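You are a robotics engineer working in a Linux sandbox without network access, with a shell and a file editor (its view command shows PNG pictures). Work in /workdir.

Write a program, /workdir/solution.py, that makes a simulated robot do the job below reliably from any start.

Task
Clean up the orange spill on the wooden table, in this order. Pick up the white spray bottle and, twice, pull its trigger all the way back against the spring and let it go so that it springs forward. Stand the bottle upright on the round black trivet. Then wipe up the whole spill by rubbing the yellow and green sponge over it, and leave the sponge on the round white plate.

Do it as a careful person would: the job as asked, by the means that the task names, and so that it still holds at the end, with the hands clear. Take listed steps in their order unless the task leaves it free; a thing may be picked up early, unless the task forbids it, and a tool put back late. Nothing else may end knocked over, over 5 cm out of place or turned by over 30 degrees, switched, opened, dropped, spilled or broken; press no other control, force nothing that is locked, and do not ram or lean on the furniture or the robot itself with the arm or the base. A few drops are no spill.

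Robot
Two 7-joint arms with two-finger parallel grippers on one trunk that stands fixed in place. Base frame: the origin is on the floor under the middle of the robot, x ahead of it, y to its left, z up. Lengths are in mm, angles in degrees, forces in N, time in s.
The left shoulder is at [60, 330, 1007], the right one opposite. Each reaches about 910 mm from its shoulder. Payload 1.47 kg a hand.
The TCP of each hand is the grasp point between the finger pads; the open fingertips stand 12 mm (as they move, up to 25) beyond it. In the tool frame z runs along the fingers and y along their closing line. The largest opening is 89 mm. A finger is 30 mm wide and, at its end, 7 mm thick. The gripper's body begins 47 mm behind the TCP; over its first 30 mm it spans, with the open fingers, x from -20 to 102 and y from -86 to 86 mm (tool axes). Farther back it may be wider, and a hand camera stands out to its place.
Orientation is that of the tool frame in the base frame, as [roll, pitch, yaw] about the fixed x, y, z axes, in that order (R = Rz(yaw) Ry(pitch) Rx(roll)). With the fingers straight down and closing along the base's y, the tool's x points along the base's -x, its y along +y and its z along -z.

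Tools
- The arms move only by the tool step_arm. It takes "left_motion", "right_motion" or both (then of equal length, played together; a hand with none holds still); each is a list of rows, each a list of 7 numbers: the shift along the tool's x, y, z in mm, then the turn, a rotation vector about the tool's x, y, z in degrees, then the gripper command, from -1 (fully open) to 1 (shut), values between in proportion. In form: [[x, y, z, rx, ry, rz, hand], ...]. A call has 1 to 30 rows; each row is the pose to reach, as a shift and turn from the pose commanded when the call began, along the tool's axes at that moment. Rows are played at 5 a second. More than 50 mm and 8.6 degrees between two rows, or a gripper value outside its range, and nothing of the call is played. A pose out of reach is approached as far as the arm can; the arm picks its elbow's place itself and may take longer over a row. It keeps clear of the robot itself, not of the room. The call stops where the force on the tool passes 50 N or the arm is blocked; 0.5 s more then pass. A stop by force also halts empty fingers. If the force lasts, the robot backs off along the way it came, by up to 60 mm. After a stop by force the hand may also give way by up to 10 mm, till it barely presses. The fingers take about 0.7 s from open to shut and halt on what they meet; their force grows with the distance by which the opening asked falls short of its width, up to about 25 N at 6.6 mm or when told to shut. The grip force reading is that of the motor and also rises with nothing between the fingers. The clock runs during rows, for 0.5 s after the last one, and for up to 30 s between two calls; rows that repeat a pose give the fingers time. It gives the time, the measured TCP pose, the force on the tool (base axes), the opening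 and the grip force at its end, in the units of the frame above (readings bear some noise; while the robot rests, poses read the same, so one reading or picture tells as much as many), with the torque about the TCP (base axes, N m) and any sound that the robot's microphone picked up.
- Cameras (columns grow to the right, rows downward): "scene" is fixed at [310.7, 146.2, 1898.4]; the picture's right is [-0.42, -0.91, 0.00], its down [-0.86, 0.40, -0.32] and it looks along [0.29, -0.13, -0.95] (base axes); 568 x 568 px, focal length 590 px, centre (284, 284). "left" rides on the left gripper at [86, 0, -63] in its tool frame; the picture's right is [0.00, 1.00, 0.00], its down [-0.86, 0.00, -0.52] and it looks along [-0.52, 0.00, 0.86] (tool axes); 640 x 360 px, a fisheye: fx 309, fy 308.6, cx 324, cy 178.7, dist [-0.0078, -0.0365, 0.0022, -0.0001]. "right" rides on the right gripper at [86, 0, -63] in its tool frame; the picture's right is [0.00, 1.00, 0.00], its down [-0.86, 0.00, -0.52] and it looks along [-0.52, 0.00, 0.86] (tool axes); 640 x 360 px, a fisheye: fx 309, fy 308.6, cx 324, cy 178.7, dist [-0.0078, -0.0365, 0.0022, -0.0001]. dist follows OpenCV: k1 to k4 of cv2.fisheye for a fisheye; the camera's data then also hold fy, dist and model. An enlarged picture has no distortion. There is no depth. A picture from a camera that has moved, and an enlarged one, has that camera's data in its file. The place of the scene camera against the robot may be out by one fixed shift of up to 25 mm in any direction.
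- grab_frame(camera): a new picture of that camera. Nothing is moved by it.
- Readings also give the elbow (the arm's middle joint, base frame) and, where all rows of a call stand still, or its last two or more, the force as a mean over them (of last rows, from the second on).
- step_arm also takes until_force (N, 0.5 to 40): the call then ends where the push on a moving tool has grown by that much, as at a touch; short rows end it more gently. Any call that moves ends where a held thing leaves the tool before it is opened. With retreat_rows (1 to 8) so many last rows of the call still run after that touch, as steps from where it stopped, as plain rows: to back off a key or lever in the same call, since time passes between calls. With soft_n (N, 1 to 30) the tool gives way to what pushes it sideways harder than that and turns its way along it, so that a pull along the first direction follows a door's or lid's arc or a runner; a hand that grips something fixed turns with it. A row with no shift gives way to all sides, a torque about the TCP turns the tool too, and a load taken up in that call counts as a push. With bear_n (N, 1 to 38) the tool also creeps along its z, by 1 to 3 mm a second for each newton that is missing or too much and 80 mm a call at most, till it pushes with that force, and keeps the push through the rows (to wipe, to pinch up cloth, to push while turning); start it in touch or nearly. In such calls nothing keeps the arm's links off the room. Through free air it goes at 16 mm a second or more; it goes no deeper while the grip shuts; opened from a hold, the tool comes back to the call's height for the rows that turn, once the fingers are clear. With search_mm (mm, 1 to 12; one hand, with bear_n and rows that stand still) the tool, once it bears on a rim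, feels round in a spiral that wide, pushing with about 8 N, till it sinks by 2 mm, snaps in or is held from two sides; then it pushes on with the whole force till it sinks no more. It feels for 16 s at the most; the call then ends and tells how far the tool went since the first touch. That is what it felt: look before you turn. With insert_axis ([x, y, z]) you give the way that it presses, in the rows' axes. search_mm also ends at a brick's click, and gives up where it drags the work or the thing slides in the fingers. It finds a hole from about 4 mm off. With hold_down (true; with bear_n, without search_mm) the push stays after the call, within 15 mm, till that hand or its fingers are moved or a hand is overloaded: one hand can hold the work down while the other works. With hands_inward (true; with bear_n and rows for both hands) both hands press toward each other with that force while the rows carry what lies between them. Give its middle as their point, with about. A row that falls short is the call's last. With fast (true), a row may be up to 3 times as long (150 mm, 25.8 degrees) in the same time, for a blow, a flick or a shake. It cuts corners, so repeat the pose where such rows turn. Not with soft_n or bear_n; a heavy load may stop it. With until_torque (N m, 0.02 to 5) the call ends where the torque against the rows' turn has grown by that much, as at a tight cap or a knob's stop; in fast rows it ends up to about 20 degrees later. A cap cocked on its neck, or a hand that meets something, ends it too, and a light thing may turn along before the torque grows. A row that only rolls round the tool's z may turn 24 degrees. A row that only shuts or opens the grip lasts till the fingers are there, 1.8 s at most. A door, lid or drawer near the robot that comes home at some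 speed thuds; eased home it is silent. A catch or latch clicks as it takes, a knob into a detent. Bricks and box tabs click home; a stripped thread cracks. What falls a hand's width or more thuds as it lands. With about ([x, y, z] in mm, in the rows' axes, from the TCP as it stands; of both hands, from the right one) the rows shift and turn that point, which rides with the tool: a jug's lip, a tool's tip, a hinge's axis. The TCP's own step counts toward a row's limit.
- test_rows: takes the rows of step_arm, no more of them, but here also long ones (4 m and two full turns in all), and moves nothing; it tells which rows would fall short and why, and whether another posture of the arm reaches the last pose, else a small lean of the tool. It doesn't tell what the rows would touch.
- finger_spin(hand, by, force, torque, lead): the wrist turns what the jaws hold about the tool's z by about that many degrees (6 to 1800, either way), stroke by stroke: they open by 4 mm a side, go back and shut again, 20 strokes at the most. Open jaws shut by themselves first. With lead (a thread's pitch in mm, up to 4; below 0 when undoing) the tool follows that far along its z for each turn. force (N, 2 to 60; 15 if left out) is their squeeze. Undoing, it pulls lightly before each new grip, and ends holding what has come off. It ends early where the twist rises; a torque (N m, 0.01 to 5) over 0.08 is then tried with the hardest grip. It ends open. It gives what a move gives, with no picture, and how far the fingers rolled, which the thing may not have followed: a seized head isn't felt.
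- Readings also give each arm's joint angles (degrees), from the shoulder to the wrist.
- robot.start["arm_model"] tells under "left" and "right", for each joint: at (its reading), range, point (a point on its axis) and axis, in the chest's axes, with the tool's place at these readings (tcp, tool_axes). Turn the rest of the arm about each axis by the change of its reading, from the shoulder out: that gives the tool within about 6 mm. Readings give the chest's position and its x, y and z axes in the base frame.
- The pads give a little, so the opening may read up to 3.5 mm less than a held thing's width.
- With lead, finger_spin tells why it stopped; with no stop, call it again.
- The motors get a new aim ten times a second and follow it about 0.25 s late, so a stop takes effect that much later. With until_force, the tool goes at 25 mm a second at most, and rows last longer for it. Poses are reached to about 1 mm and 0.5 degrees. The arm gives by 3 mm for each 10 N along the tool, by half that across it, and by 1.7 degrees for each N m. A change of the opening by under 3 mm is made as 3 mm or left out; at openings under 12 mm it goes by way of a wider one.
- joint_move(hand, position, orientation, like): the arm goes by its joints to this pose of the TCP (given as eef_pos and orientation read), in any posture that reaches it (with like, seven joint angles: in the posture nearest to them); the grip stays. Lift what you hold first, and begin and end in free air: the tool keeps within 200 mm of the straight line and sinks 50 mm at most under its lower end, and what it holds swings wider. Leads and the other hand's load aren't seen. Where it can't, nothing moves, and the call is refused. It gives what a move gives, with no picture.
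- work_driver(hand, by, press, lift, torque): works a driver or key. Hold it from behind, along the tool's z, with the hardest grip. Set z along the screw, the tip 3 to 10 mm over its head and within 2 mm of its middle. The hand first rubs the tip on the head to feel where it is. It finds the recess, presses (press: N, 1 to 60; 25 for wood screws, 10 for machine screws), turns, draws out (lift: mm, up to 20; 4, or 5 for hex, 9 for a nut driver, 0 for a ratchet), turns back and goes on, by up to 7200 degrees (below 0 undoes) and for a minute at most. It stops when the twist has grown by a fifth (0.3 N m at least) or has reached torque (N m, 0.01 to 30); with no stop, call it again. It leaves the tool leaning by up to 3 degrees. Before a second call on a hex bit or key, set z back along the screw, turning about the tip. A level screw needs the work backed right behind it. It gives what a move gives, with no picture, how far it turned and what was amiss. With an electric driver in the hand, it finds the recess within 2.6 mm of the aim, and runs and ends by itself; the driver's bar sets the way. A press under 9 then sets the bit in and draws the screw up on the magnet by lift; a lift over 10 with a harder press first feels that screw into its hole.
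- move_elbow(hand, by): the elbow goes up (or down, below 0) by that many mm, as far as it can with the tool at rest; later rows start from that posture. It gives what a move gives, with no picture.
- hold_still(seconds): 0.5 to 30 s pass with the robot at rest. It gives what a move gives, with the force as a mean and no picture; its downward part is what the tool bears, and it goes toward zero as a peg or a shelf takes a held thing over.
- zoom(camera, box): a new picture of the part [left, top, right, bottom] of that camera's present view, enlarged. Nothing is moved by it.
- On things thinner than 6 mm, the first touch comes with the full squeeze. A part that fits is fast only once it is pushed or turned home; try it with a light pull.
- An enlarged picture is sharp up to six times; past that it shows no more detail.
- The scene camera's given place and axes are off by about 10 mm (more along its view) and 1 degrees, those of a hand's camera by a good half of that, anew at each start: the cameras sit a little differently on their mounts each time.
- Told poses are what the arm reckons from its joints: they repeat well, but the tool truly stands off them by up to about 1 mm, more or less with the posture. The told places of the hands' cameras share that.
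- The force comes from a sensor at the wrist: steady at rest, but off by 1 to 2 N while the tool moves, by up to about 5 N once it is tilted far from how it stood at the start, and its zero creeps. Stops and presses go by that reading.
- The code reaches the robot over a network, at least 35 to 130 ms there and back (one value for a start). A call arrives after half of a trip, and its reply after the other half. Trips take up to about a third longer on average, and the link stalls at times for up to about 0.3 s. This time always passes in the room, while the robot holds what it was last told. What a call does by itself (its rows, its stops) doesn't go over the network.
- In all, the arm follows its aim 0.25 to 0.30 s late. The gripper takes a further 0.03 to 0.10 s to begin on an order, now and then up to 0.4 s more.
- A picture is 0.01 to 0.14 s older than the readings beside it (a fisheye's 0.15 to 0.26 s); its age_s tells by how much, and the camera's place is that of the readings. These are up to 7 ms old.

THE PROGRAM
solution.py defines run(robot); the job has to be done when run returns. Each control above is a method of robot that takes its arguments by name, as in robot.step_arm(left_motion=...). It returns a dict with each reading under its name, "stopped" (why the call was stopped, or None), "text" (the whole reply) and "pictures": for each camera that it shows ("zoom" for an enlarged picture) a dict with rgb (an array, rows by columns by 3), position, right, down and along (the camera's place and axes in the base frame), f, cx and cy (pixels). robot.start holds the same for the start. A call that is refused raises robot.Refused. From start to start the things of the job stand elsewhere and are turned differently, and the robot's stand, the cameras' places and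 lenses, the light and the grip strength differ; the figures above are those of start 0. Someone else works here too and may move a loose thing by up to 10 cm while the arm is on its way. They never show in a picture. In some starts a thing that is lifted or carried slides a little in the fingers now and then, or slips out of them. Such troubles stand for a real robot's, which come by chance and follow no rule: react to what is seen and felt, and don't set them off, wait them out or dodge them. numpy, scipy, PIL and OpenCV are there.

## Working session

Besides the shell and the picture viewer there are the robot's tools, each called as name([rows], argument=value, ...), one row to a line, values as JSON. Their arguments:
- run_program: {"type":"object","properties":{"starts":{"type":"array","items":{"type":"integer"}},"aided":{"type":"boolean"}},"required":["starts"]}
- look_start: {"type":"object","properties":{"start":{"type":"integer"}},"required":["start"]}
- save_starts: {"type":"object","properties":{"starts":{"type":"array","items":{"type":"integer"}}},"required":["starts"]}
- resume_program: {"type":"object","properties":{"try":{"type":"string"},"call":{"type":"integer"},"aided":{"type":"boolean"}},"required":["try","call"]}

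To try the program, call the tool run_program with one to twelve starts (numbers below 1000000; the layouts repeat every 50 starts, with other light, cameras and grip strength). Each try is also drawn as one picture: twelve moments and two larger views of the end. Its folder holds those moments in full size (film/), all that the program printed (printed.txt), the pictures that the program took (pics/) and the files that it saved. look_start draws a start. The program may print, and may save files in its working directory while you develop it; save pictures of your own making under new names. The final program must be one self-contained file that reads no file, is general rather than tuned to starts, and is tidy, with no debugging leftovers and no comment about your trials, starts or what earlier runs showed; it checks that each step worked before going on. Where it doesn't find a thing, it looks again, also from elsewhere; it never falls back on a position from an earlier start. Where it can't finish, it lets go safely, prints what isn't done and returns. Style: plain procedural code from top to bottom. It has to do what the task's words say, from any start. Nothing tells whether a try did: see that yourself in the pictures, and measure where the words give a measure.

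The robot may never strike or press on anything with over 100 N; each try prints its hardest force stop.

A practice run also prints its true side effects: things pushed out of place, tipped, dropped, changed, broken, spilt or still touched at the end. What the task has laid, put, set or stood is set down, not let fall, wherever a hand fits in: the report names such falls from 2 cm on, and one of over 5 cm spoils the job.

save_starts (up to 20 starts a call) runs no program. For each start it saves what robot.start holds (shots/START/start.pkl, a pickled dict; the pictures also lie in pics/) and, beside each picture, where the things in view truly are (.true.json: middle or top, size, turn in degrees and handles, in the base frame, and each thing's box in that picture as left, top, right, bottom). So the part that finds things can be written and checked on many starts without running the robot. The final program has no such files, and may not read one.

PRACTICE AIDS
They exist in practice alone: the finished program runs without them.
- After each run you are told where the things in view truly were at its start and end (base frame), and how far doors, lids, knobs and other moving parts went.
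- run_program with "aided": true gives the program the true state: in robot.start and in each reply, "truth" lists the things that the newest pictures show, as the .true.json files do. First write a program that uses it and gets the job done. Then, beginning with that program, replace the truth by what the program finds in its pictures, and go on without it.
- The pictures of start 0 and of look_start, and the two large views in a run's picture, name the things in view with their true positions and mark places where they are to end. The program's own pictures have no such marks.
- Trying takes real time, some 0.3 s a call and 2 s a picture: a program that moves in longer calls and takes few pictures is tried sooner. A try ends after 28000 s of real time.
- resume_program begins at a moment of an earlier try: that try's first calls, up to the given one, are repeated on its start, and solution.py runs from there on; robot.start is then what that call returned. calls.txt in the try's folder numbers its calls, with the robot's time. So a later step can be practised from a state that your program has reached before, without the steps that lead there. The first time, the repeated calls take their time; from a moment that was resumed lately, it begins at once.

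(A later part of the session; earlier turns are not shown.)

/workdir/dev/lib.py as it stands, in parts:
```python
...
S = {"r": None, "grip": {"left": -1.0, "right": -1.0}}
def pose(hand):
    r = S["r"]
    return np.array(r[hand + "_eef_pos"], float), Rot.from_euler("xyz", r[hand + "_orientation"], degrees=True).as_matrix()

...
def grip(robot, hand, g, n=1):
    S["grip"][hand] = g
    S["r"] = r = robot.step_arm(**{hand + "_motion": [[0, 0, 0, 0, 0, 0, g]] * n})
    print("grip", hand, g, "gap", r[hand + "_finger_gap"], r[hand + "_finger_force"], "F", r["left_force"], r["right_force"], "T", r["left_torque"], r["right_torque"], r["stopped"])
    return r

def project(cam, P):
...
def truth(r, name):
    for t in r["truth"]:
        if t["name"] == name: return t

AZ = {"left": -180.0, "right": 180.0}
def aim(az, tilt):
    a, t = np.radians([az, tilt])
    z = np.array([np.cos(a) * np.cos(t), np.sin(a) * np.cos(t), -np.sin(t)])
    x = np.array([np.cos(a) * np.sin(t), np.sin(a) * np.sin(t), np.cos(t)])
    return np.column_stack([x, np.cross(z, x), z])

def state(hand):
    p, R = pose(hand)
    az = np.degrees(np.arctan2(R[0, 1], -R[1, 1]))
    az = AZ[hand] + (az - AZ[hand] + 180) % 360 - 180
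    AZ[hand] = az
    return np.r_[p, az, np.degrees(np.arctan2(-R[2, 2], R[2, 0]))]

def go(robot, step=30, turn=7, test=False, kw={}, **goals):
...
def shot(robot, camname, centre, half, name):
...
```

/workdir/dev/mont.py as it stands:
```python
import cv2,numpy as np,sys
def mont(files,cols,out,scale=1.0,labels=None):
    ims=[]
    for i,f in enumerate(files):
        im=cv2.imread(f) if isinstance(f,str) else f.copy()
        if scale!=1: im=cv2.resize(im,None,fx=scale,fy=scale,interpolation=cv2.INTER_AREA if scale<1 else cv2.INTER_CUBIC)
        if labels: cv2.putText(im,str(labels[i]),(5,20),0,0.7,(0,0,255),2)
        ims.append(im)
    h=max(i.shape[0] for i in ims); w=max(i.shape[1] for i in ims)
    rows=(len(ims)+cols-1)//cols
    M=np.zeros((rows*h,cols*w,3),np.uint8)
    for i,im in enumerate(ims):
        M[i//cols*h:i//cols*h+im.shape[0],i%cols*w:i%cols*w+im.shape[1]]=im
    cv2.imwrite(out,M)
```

View /workdir/dev/m1.png

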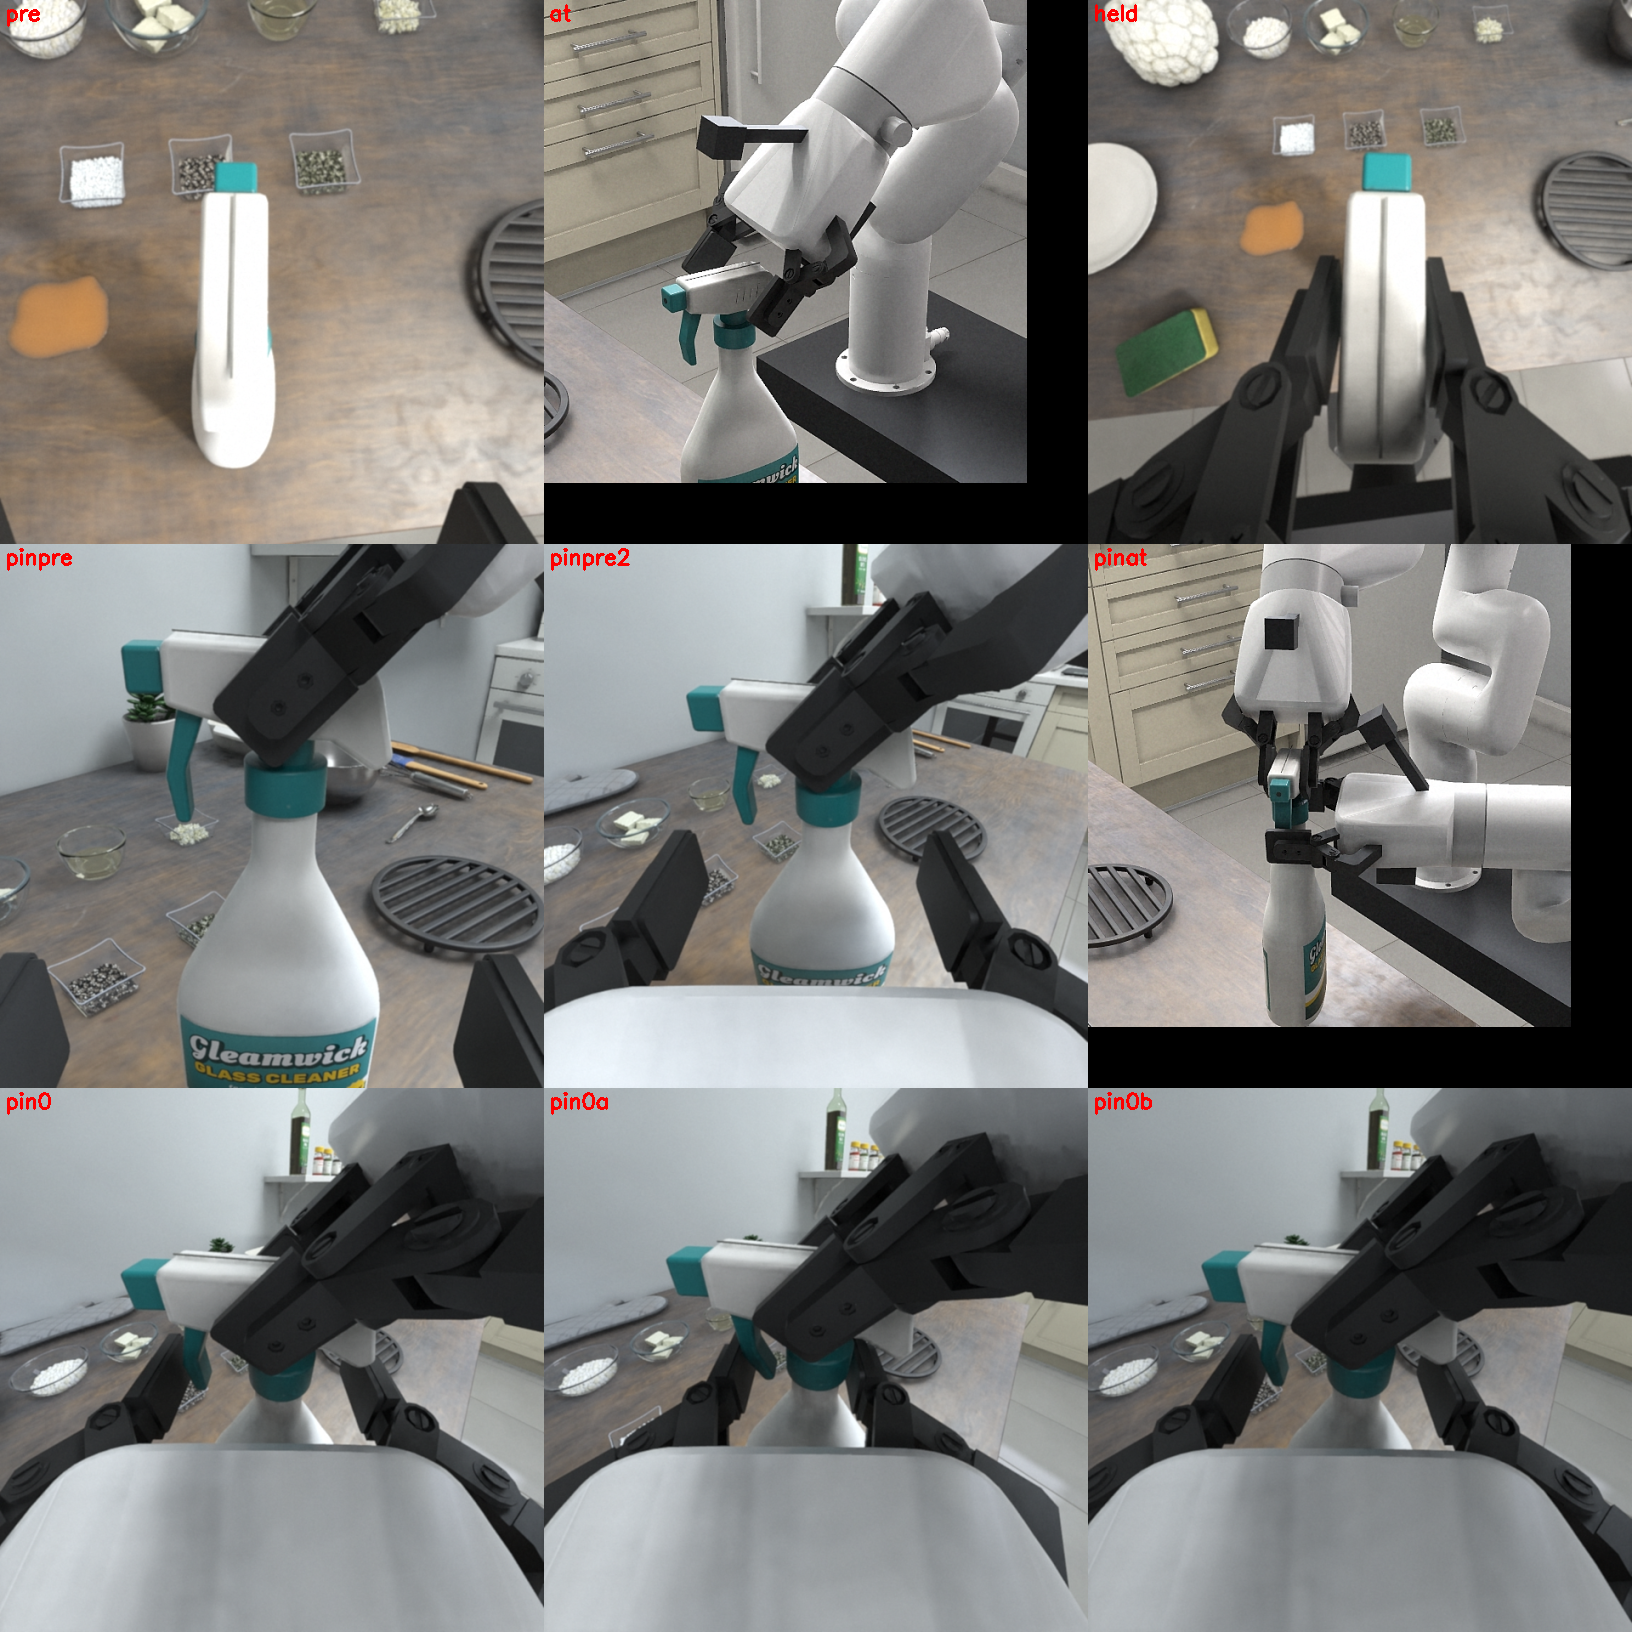

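View /workdir/runs/003_start3/film.png

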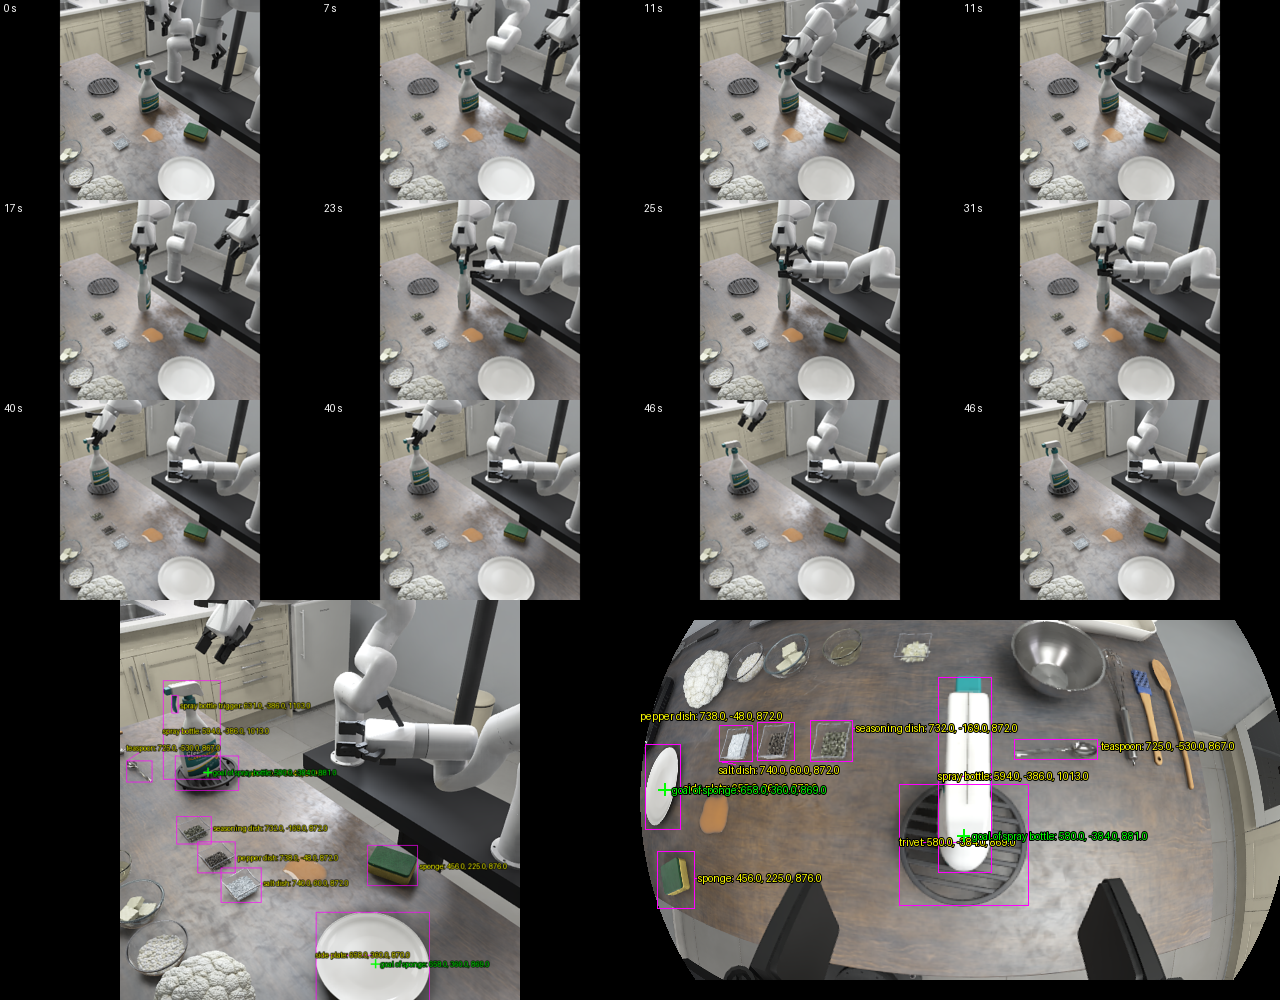

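```bash
cd /workdir; cat >> dev/lib.py <<'E'

def ortho(cam, x0, x1, y0, y1, z, res):
    X, Y = np.meshgrid(np.arange(x0, x1, res), np.arange(y0, y1, res), indexing="ij")
    P = np.stack([X, Y, np.full_like(X, z, dtype=float)], -1).reshape(-1, 3)
    uv = project(cam, P).reshape(X.shape + (2,)).astype(np.float32)
    return cv2.remap(cam["rgb"], uv[..., 0] - .5, uv[..., 1] - .5, cv2.INTER_LINEAR)
E
cat dev/lib.py > solution.py; cat >> solution.py <<'E'

def show(r):
    t = truth(r, "sponge")
    if t: print("   ", t)

def run(robot):
    S["r"] = robot.start
    AZ.update(left=-45, right=0)
    go(robot, right=[400, -384, 1270, 0, 45], left=[400, 150, 1150, -45, 30])
    go(robot, left=[600, 100, 1050, -30, 70])
    r = shot(robot, "left", [620, 100, 860], 80, "spill0")
    cam = r["pictures"]["left"]
    o = ortho(cam, 500, 750, -50, 250, 860, 1).astype(int)
    m = (o[..., 0] - o[..., 2] > 80)
    i, j = np.nonzero(m); c = np.array([500 + i.mean(), -50 + j.mean()]); print("spill", c, m.sum(), np.ptp(i), np.ptp(j))
    go(robot, left=[456, 225, 990, -68, 90])
    shot(robot, "left", [456, 225, 876], 80, "pre")
    go(robot, left=[456, 225, 888, -68, 90], step=15)
    for gap in (58, 52, 46, 40, 0):
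        grip(robot, "left", 1 - 2 * gap / 89)
    shot(robot, "scene", [456, 225, 890], 70, "shut")
    grip(robot, "left", -1)
    grip(robot, "left", 1 - 2 * 48 / 89)
    go(robot, left=[456, 225, 930, -68, 90], step=15)
    show(shot(robot, "left", [456, 225, 916], 80, "held"))
    go(robot, left=[c[0] - 70, c[1], 930, -90, 90], step=15)
    go(robot, left=[c[0] - 70, c[1], 880, -90, 90], step=5, kw=dict(until_force=3))
    shot(robot, "scene", [*c, 880], 90, "down")
    p, R = pose("left")
    rows = [[*map(float, R.T @ [d, 0, 0]), 0, 0, 0, S["grip"]["left"]] for d in [0, 0, 0] + list(range(10, 101, 10))]
    S["r"] = r = robot.step_arm(left_motion=rows, bear_n=5)
    print(r["text"])
    show(shot(robot, "scene", [*c, 880], 90, "wipe1"))
    p, R = pose("left")
    rows = [[*map(float, R.T @ [-d, 0, 0]), 0, 0, 0, S["grip"]["left"]] for d in list(range(10, 101, 10))]
    S["r"] = r = robot.step_arm(left_motion=rows, bear_n=5)
    print(r["text"])
    show(shot(robot, "scene", [*c, 880], 90, "wipe2"))
    go(robot, left=[c[0] - 70, c[1], 950, -90, 90], step=15)
    go(robot, left=[c[0], c[1] + 80, 950, -90, 90], step=15)
    show(shot(robot, "left", [*c, 860], 70, "after"))
    shot(robot, "scene", [*c, 880], 90, "after2")
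    go(robot, left=[658, 360, 950, -30, 90], step=15)
    go(robot, left=[658, 360, 880, -30, 90], step=5, kw=dict(until_force=2))
    grip(robot, "left", -1)
    go(robot, left=[658, 360, 1000, -30, 90], step=15)
    show(shot(robot, "left", [658, 360, 870], 100, "end"))
E
```

```text
(no output)
```

resume_program(try="runs/003_start3", call=43, aided=true)

```text
start 3: the program ran to its end; ended at 91 s after 42 calls; force stops 0; side effects: none; picture: runs/004_start3/film.png
truly, at the start (base frame, mm): spray bottle middle [502.0, -54.0, 995.0], turned 173.0 degrees; spray bottle trigger middle [539.0, -59.0, 1085.0], turned to -0.0 degrees (shut 0.0, open 20.0); trivet middle [580.0, -384.0, 869.0], turned 80.0 degrees; sponge middle [456.0, 225.0, 876.0]; side plate middle [658.0, 360.0, 870.0], turned 111.0 degrees
truly, at the end (base frame, mm): spray bottle middle [594.0, -386.0, 1013.0], turned -180.0 degrees; spray bottle trigger middle [631.0, -386.0, 1103.0], turned to -0.0 degrees (shut 0.0, open 20.0); trivet middle [580.0, -384.0, 869.0], turned 80.0 degrees; sponge middle [656.0, 361.0, 882.0]; side plate middle [658.0, 360.0, 870.0], turned 111.0 degrees; hot plate dial middle [744.0, 605.0, 892.0], turned to -0.0 degrees (shut 0.0, open -240.0); cauliflower middle [926.0, 254.0, 912.0], turned -90.0 degrees; salt dish middle [740.0, 60.0, 872.0], turned -91.0 degrees; steel pot middle [885.0, 635.0, 999.0], turned -90.0 degrees; hot plate middle [884.0, 635.0, 897.0], turned -90.0 degrees; parmesan bowl middle [940.0, 106.0, 882.0], turned -90.0 degrees; pepper dish middle [738.0, -48.0, 872.0], turned -90.0 degrees
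truly, parts that move: spray bottle trigger turns from 0 (shut) to 20 (open) degrees: -0 at the start, -0 to 20 on the way, -0 at the end; hot plate dial turns from 0 (shut) to -240 (open) degrees: -0 at the start, -0 to -0 on the way, -0 at the end
left_force: [3.3, -0.1, 4.9]
left_torque: [0.04, -0.09, 0.0]
left_finger_gap: 49.7
left_finger_force: 6.6
left_joint angles: [17.4, 17.4, 9.1, 107.6, -3.3, 54.6, -61.9]
left_elbow: [188.1, 280.8, 1271.0]
right_eef_pos: [401.2, -383.1, 1270.8]
right_orientation: [-179.8, -44.7, -0.4]
right_force: [0.4, 0.2, -0.3]
right_torque: [0.01, 0.04, -0.1]
right_finger_gap: 88.8
right_finger_force: 0.0
right_joint angles: [-17.7, -50.4, 1.2, 125.8, 14.2, 61.7, -18.1]
right_elbow: [-122.9, -270.0, 1234.1]
left joints allow a turn about the tool's z of: [120.0, -250.0]
chest position: [0.1, 0.0, 1007.0]
chest axes: [[1.0, 0.0, 0.0], [0.0, 1.0, 0.0], [0.0, 0.0, 1.0]]
    {'name': 'sponge', 'centre': [550.0, 97.0, 876.0], 'corners': [[580.0, 53.0, 864.0], [581.0, 142.0, 864.0], [519.0, 141.0, 888.0], [519.0, 54.0, 888.0]], 'top_z': 892.0}
go left [544.0, 95.0, 950.0, -90.0, 90.0] err [-2.4, 0.1, -4.3, 0.1, 0.0] None [17.2, 14.1, 9.6, 103.0, -2.3, 63.7, -62.3] elbow [173.0, 286.0, 1278.9] F [0.0, -0.2, -0.1] T [0.04, -0.01, 0.0] gap 49.1 t 78.7
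go left [614.0, 175.0, 950.0, -90.0, 90.0] err [0.5, -0.9, 0.7, -0.4, 0.0] None [10.5, 21.1, 6.2, 92.3, -2.5, 66.6, -73.1] elbow [211.1, 296.1, 1262.1] F [-0.2, 0.0, -0.3] T [0.01, -0.04, 0.01] gap 49.1 t 81.1
    {'name': 'sponge', 'centre': [614.0, 177.0, 928.0], 'corners': [[645.0, 133.0, 915.0], [646.0, 220.0, 915.0], [584.0, 220.0, 915.0], [583.0, 133.0, 915.0]], 'top_z': 945.0}
go left [658.0, 360.0, 950.0, -30.0, 90.0] err [-0.4, 0.1, 0.5, -0.2, 0.1] None [2.4, 26.0, -6.8, 85.1, 3.2, 69.2, -35.0] elbow [234.9, 329.0, 1247.1] F [0.1, -0.2, -0.4] T [0.04, 0.02, 0.01] gap 49.1 t 84.7
go left [658.0, 360.0, 880.0, -30.0, 90.0] err [-0.2, 0.4, 25.5, 0.3, 0.1] stopped in row 12 (left hand): the force on the tool changed by as much as was asked; the commanded pose now lies on the row's line, as far along as the tool got [2.3, 28.0, -6.5, 89.5, 3.4, 62.7, -34.7] elbow [244.2, 329.0, 1241.1] F [-0.1, -0.2, 0.8] T [0.02, -0.01, 0.0] gap 49.1 t 87.6
grip left -1 gap 88.8 0.0 F [0.1, -0.1, 0.0] [0.5, 0.1, -0.6] T [0.02, 0.03, 0.0] [0.02, 0.02, -0.09] None
go left [658.0, 360.0, 1000.0, -30.0, 90.0] err [-0.8, -0.4, 0.3, -0.2, 0.0] None [2.2, 24.7, -6.5, 78.9, 2.4, 76.3, -34.5] elbow [230.1, 329.0, 1251.0] F [-0.3, 0.3, -0.3] T [-0.04, -0.04, 0.01] gap 88.8 t 90.8
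    {'name': 'sponge', 'centre': [656.0, 361.0, 882.0], 'corners': [[710.0, 365.0, 869.0], [632.0, 410.0, 869.0], [602.0, 358.0, 869.0], [680.0, 313.0, 883.0]], 'top_z': 898.0}
```

```bash
cd /workdir; head -60 runs/004_start3/printed.txt | grep -v '^right_\|^chest' | cut -c1-330; python3 -c "
import sys,pickle; sys.path.insert(0,'dev')
from mont import *
L=['spill0','pre','shut','held','down','wipe1','wipe2','after','after2']
mont([pickle.load(open(f'runs/004_start3/{n}.pkl','rb'))['zoom']['rgb'][...,::-1] for n in L],3,'dev/m1.png',labels=L,scale=.8)"
```

```text
go right [400.0, -384.0, 1270.0, 0.0, 45.0] err [0.8, 0.9, 0.7, -0.3, 0.2] None [-17.7, -50.6, 1.2, 126.0, 14.2, 61.7, -18.1] elbow [-122.9, -270.0, 1234.1] F [0.1, 0.0, -0.5] T [0.02, -0.02, -0.08] gap 88.8 t 47.9
go left [400.0, 150.0, 1150.0, -45.0, 30.0] err [-0.1, -0.4, -0.6, -0.1, -0.2] None [32.3, -56.1, -7.5, 157.1, 29.4, 23.5, -41.6] elbow [-117.1, 450.1, 1214.0] F [-0.8, -0.4, 0.0] T [0.04, -0.03, 0.11] gap 88.4 t 47.9
go left [600.0, 100.0, 1050.0, -30.0, 70.0] err [0.5, 0.9, -0.1, -0.0, 0.4] None [16.7, 6.2, 5.8, 102.4, 2.2, 52.0, -8.7] elbow [139.1, 300.9, 1293.0] F [-0.3, -0.3, 0.0] T [0.04, -0.05, 0.03] gap 88.4 t 50.1
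spill [613.91851221  95.4721749 ] 3522 141 134
go left [456.0, 225.0, 990.0, -68.0, 90.0] err [-0.8, 0.1, -0.6, -0.1, -0.2] None [12.5, -12.4, 2.1, 126.4, 0.7, 66.0, -53.9] elbow [48.0, 330.9, 1304.2] F [-0.4, -0.5, 0.0] T [0.1, -0.04, 0.01] gap 88.4 t 52.2
go left [456.0, 225.0, 888.0, -68.0, 90.0] err [-0.3, -0.5, 0.0, -0.0, -0.1] None [12.5, -5.2, 2.3, 136.6, 0.5, 48.7, -53.6] elbow [85.0, 322.1, 1304.0] F [0.0, -0.2, -0.1] T [0.03, -0.03, 0.01] gap 88.4 t 54.3
grip left -0.303370786516854 gap 58.8 3.8 F [-0.1, -0.8, 2.0] [0.4, 0.2, -0.2] T [0.07, -0.05, 0.0] [0.01, 0.05, -0.09] None
grip left -0.1685393258426966 gap 53.6 6.4 F [-0.1, -0.4, 2.4] [0.4, 0.0, -0.4] T [0.07, -0.07, 0.0] [0.02, 0.02, -0.08] None
grip left -0.03370786516853941 gap 48.4 7.4 F [-0.4, 0.0, 3.4] [0.4, 0.2, -0.7] T [0.02, -0.01, 0.0] [0.01, -0.01, -0.1] None
grip left 0.101123595505618 gap 42.4 10.5 F [-0.4, -0.7, 5.2] [0.5, 0.0, -0.6] T [0.05, -0.06, 0.0] [0.02, 0.01, -0.08] None
grip left 1.0 gap 22.8 26.0 F [0.2, 0.1, 7.4] [0.2, 0.0, -0.3] T [0.1, -0.04, 0.0] [0.03, 0.02, -0.08] None
grip left -1 gap 88.4 0.1 F [-0.7, -0.6, -0.1] [0.5, 0.0, -0.4] T [0.09, -0.09, 0.01] [0.03, 0.03, -0.08] None
grip left -0.0786516853932584 gap 49.7 6.6 F [-0.6, -0.7, 3.5] [0.4, 0.0, -0.5] T [0.08, 0.02, 0.0] [0.03, 0.01, -0.07] None
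go left [456.0, 225.0, 930.0, -68.0, 90.0] err [-2.2, 0.6, -8.0, 0.1, 0.2] None [12.5, -8.6, 2.4, 134.1, 0.2, 54.7, -53.2] elbow [67.0, 326.0, 1305.1] F [-0.3, -0.3, -0.2] T [0.06, -0.04, 0.0] gap 49.1 t 66.0
    {'name': 'sponge', 'centre': [453.0, 227.0, 898.0], 'corners': [[498.0, 199.0, 886.0], [465.0, 280.0, 886.0], [408.0, 256.0, 886.0], [440.0, 175.0, 886.0]], 'top_z': 916.0}
go left [544.0, 95.0, 930.0, -90.0, 90.0] err [-0.0, -0.8, -0.3, 0.1, 0.1] None [18.3, 15.1, 8.4, 104.2, -2.5, 61.1, -62.2] elbow [178.0, 283.0, 1276.2] F [-0.5, -0.3, -0.1] T [0.06, -0.07, 0.01] gap 49.1 t 68.9
go left [544.0, 95.0, 880.0, -90.0, 90.0] err [0.7, -0.2, 18.2, 0.1, -0.2] stopped in row 9 (left hand): the force on the tool changed by as much as was asked; the commanded pose now lies on the row's line, as far along as the tool got [18.1, 16.8, 8.4, 107.4, -2.8, 55.7, -62.1] elbow [186.0, 280.9, 1272.0] F [-0.6, -0.4, 1.2] T
t: 74.4
left_eef_pos: [643.4, 93.8, 894.3]
left_orientation: [179.9, -0.3, -90.1]
left_force: [-3.2, -0.6, 4.1]
left_torque: [0.04, 0.05, 0.01]
left_finger_gap: 49.7
left_finger_force: 6.0
left_joint angles: [16.7, 35.1, 7.2, 80.4, -4.2, 64.8, -65.7]
left_elbow: [259.9, 262.9, 1217.0]
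left joints allow a turn about the tool's z of: [120.0, -260.0]
    {'name': 'sponge', 'centre': [641.0, 96.0, 876.0], 'corners': [[672.0, 52.0, 888.0], [672.0, 140.0, 888.0], [610.0, 140.0, 864.0], [611.0, 51.0, 864.0]], 'top_z': 892.0}
t: 77.2
left_eef_pos: [547.6, 95.4, 893.6]
left_orientation: [-179.4, -0.3, -89.9]
left_force: [3.3, -0.1, 4.9]
left_torque: [0.04, -0.09, 0.0]
left_finger_gap: 49.7
left_finger_force: 6.6
left_joint angles: [17.4, 17.4, 9.1, 107.6, -3.3, 54.6, -61.9]
left_elbow: [188.1, 280.8, 1271.0]
left joints allow a turn about the tool's z of: [120.0, -250.0]
    {'name': 'sponge', 'centre': [550.0, 97.0, 876.0], 'corners': [[580.0, 53.0, 864.0], [581.0, 142.0, 864.0], [519.0, 141.0, 888.0], [519.0, 54.0, 888.0]], 'top_z': 892.0}
go left [544.0, 95.0, 950.0, -90.0, 90.0] err [-2.4, 0.1, -4.3, 0.1, 0.0] None [17.2, 14.1, 9.6, 103.0, -2.3, 63.7, -62.3] elbow [173.0, 286.0, 1278.9] F [0.0, -0.2, -0.1] T [0.04, -0.01, 0.0] gap 49.1 t 78.7
```

View /workdir/dev/m1.png

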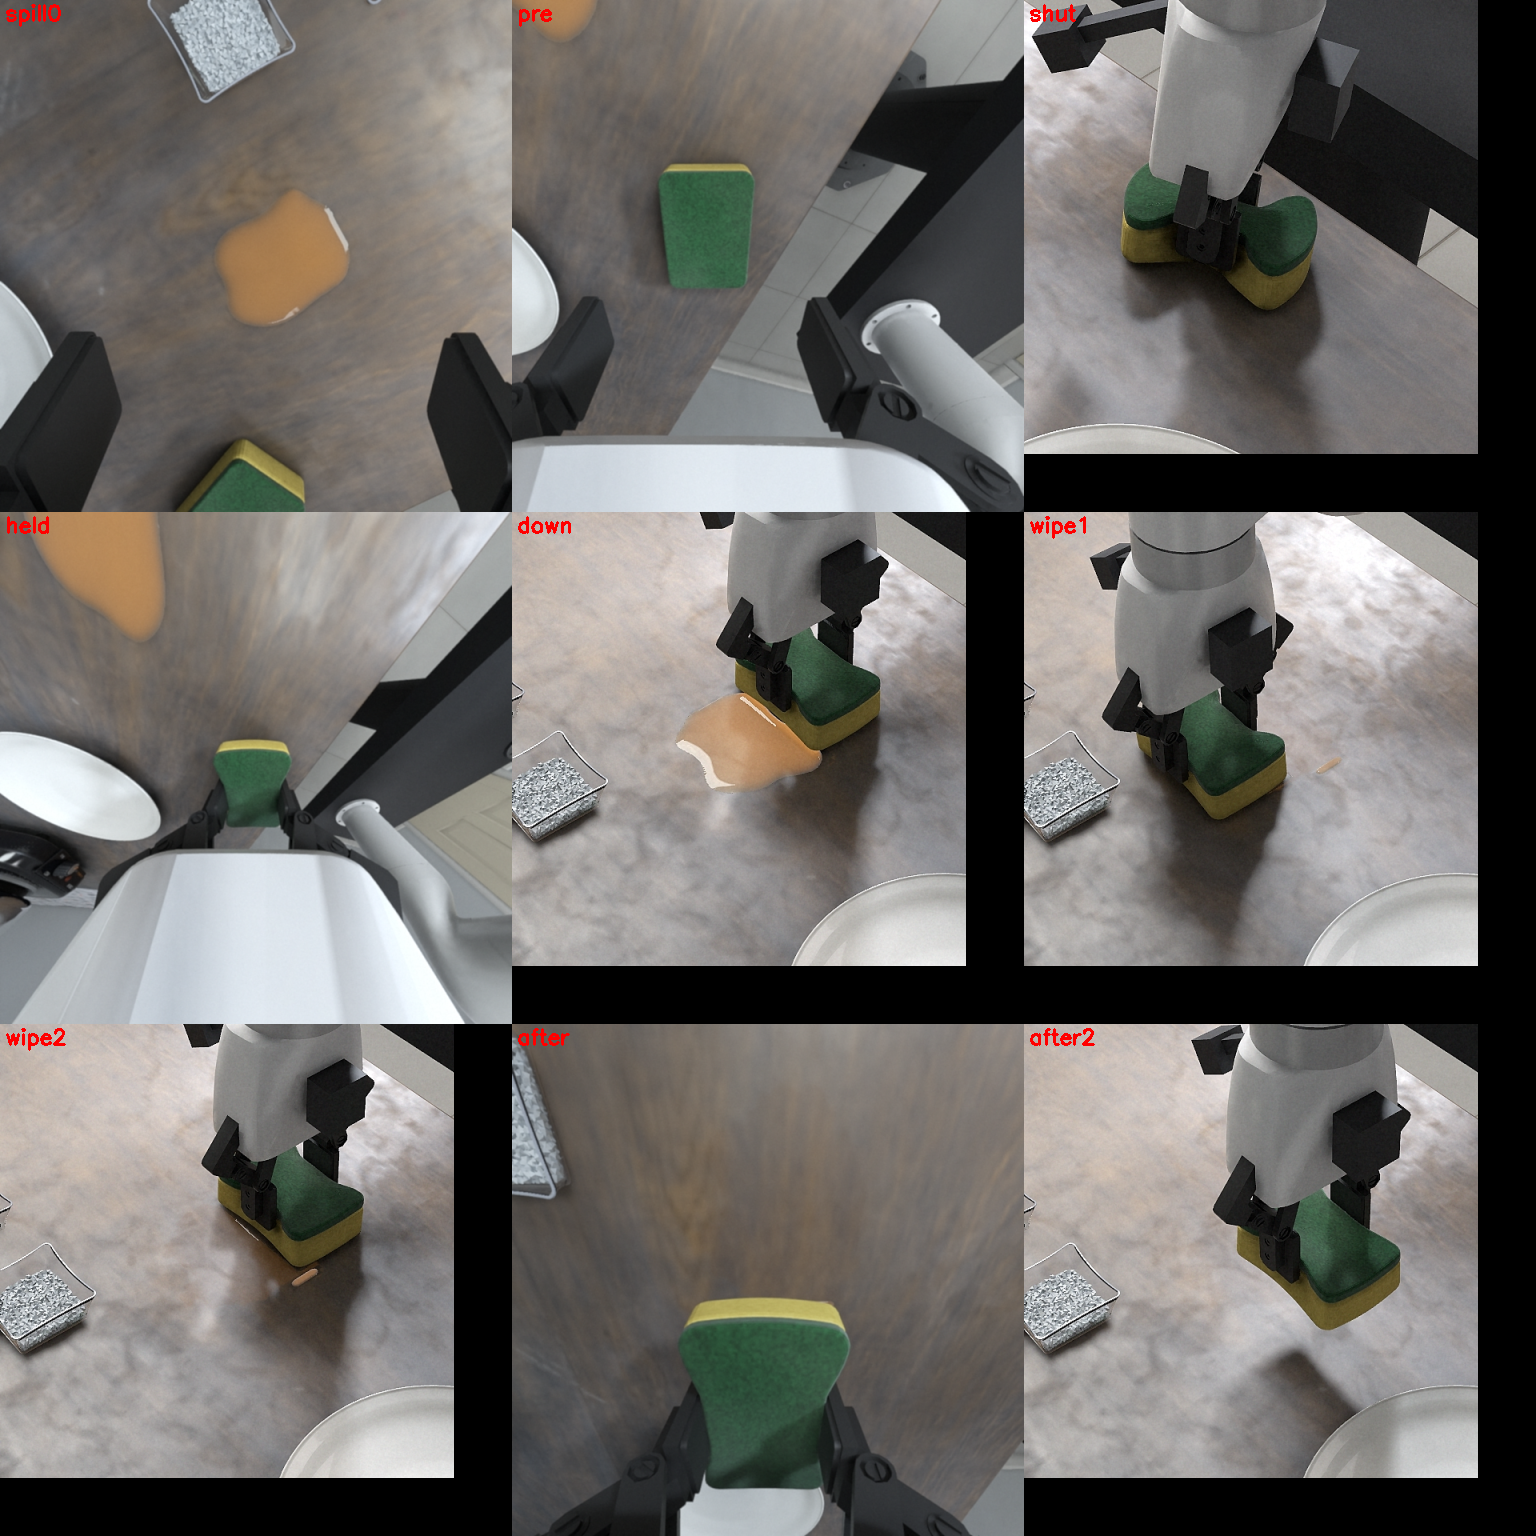

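```bash
cd /workdir; cat dev/lib.py > solution.py; cat >> solution.py <<'E'

T = {}
def wrap(a): return (a + 180) % 360 - 180
def see(robot, cam="scene", tag=""):
    r = robot.grab_frame(camera=cam)
    for t in r["truth"]: T[t["name"]] = t
    b = T["spray bottle"]
    print("  SEE", tag, r["t"], "bottle", b["centre"], b["yaw"], b["tilt"], "trig", T.get("spray bottle trigger", {}).get("now"), "sponge", T["sponge"]["centre"], T["sponge"]["top_z"], "trivet", T["trivet"]["centre"], "plate", T["side plate"]["centre"])
    return r

def run(robot):
    S["r"] = robot.start
    for t in robot.start["truth"]: T[t["name"]] = t
    for h, s in (("left", -1), ("right", 1)):
        print(h, robot.start[h + "_joint angles"], robot.start[h + "_orientation"])
        AZ[h] = s * 180 if robot.start[h + "_joint angles"][6] < 0 else -s * 180
    l, r = state("left"), state("right")
    l[2] = r[2] = 1250
    go(robot, left=l, right=r)
    V = []
    for x, y, z, az, tilt in [(380, 220, 1230, 170, 90), (420, 250, 1230, 100, 80), (380, 250, 1250, 20, 45), (450, 330, 1200, 60, 45)]:
        go(robot, left=[x, y, z, -az, tilt], right=[x, -y, z, az, tilt])
        for h in ("left", "right"):
            r = robot.grab_frame(camera=h); cam = r["pictures"][h]
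            u, v = project(cam, [620, 0, 860])[0]
            u = np.clip(u, 150, 490); v = np.clip(v, 150, 210)
            zm = robot.zoom(camera=h, box=[int(u - 150), int(v - 150), int(u + 150), int(v + 150)])
            V.append(dict(hand=h, full=cam, zoom=zm["pictures"]["zoom"], truth=r["truth"], r={k: v for k, v in r.items() if k != "pictures"}))
    go(robot, left=[380, 250, 1250, -20, 45], right=[380, -250, 1250, 20, 45])
    r = see(robot, tag="home")
    pickle.dump(dict(V=V, scene=r["pictures"]["scene"], start=robot.start), open("survey.pkl", "wb"))
    cam = [v for v in V if v["hand"] == "left"][2]["full"]
    o = cv2.cvtColor(ortho(cam, 450, 800, -150, 300, 860, 1), cv2.COLOR_RGB2HSV)
    n, lab, st, cen = cv2.connectedComponentsWithStats(((o[..., 0] < 20) & (o[..., 0] > 5) & (o[..., 1] > 120) & (o[..., 2] > 110)).astype(np.uint8))
    k = 1 + np.argmax(st[1:, 4]); sp = cen[k][::-1] + [450, -150]; print("spill", sp, st[k])

    for attempt in range(3):
        def plan():
            b = T["spray bottle"]; c = np.array(b["centre"]); nu = wrap(b["yaw"] + 180)
            rad = np.degrees(np.arctan2(c[1] + 330, c[0] - 60))
            az = rad + (nu - rad + 90) % 180 - 90
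            n = np.array([np.cos(np.radians(nu)), np.sin(np.radians(nu)), 0])
            return np.array([c[0], c[1], c[2] - 135 + 260]) - 3 * n, az, (1 if abs(wrap(az - nu)) < 90 else -1)
        g, az, sgn = plan()
        if T["spray bottle"]["tilt"] > 10: print("FALLEN"); break
        go(robot, right=[*(g - 100 * aim(az, 45)[:, 2]), az, 45])
        see(robot, "right", "pre")
        g, az, sgn = plan()
        go(robot, right=[*(g - 50 * aim(az, 45)[:, 2]), az, 45])
        go(robot, right=[*g, az, 45], step=20)
        see(robot, "right", "at")
        grip(robot, "right", 1)
        r = go(robot, right=[*(g + [0, 0, 40]), az, 45], step=10)
        see(robot, "right", "lifted")
        h = np.array([540, -90, 1160])
        if not r["stopped"]: r = go(robot, right=[*h, 45, 45], step=15, turn=5)
        see(robot, "right", "presented")
        if r["stopped"] or r["right_force"][2] > -4:
            print("SLIP", r["text"]); see(robot, tag="slip"); grip(robot, "right", -1)
            s = state("right"); go(robot, right=[*(s[:3] - 100 * aim(*s[3:])[:, 2]), *s[3:]]); see(robot, "right"); continue
        z = aim(-45, 0)[:, 2]
        def pinch():
            t = T["spray bottle trigger"]; a = np.radians(T["spray bottle"]["yaw"])
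            return np.array(t["pivot"]) + 26 * np.array([np.cos(a), np.sin(a), 0]) + [0, 0, -43]
        go(robot, left=[*(pinch() - 130 * z), -45, 0])
        shot(robot, "left", pinch() + [0, 0, 20], 60, "pinpre")
        see(robot, "left", "pinpre")
        go(robot, left=[*pinch(), -45, 0], step=15)
        for i in range(2):
            grip(robot, "left", 1, 3); see(robot, "left")
            grip(robot, "left", -1, 3); see(robot, "left")
        go(robot, left=[*(state("left")[:3] - 130 * z), -45, 0])
        go(robot, left=[380, 250, 1200, -20, 45])
        t = T["trivet"]["centre"]
        r = go(robot, right=[t[0], t[1], h[2], 10, 45], step=15, turn=5)
        see(robot, tag="over trivet"); t = T["trivet"]["centre"]
        if not r["stopped"]: r = go(robot, right=[t[0], t[1], h[2], 10, 45], step=15, turn=5)
        if r["stopped"] or r["right_force"][2] > -4:
            print("SLIP", r["text"]); see(robot, tag="slip"); grip(robot, "right", -1)
            s = state("right"); go(robot, right=[*(s[:3] - 100 * aim(*s[3:])[:, 2]), *s[3:]]); see(robot, "right"); continue
        go(robot, right=[t[0], t[1], 1125, 10, 45], step=3, kw=dict(until_force=4))
        grip(robot, "right", -1)
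        s = state("right")
        go(robot, right=[*(s[:3] - 100 * aim(10, 45)[:, 2]), 10, 45])
        break
    go(robot, right=[380, -300, 1270, 20, 45])
    see(robot, tag="bottle done")
    for attempt in range(3):
        def plan():
            c = np.array(T["sponge"]["corners"])[:, :2]
            e = max(c[1] - c[0], c[2] - c[1], key=np.linalg.norm)
            return [*c.mean(0)], (np.degrees(np.arctan2(e[1], e[0])) + 30 + 90) % 180 - 90 - 30
        c, az = plan()
        go(robot, left=[*c, 990, az, 90]); see(robot, "left", "sponge pre")
        c, az = plan()
        go(robot, left=[*c, 940, az, 90]); go(robot, left=[*c, T["sponge"]["top_z"] + 1, az, 90], step=15)
        see(robot, "left", "sponge at")
        grip(robot, "left", 1 - 2 * 45 / 89)
        r = go(robot, left=[*c, 935, az, 90], step=15)
        if not r["stopped"]: r = go(robot, left=[sp[0] - 70, sp[1], 935, -90, 90], step=15)
        see(robot, "left", "sponge held")
        if not r["stopped"]:
            go(robot, left=[sp[0] - 70, sp[1], 885, -90, 90], step=5, kw=dict(until_force=3))
            for path in ([(0, -20), (90, -20), (90, 20), (0, 20), (0, 0)],):
                p, R = pose("left"); pts = []; a = np.zeros(2)
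                for b in np.array(path, float):
                    n = int(np.ceil(np.linalg.norm(b - a) / 12)); pts += [a + (b - a) * k / n for k in range(1, n + 1)]; a = b
                S["r"] = r = robot.step_arm(left_motion=[[*map(float, R.T @ [*d, 0]), 0, 0, 0, S["grip"]["left"]] for d in pts], bear_n=5)
                print("wipe", r["stopped"], r["left_eef_pos"], r["left_force"], r["left_finger_gap"], r["left_finger_force"])
            see(robot, "left", "wiped")
        if not r["stopped"]: r = go(robot, left=[sp[0] - 70, sp[1], 940, -90, 90], step=15)
        t = T["side plate"]["centre"]
        if not r["stopped"]: r = go(robot, left=[t[0], t[1], 940, -30, 90], step=15)
        see(robot, "left", "over plate"); t = T["side plate"]["centre"]
        if not r["stopped"]: r = go(robot, left=[t[0], t[1], 940, -30, 90], step=15)
        if r["stopped"]:
            print("SLIP", r["text"]); see(robot, "left", "slip"); grip(robot, "left", -1)
            s = state("left"); s[2] = 1000; go(robot, left=s); see(robot, "left"); continue
        go(robot, left=[t[0], t[1], 885, -30, 90], step=5, kw=dict(until_force=2))
        grip(robot, "left", -1)
        go(robot, left=[t[0], t[1], 1000, -30, 90], step=15)
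        break
    go(robot, left=[450, 200, 1150, -20, 60])
    shot(robot, "left", [*sp, 860], 90, "end")
E
```

```text
(no output)
```

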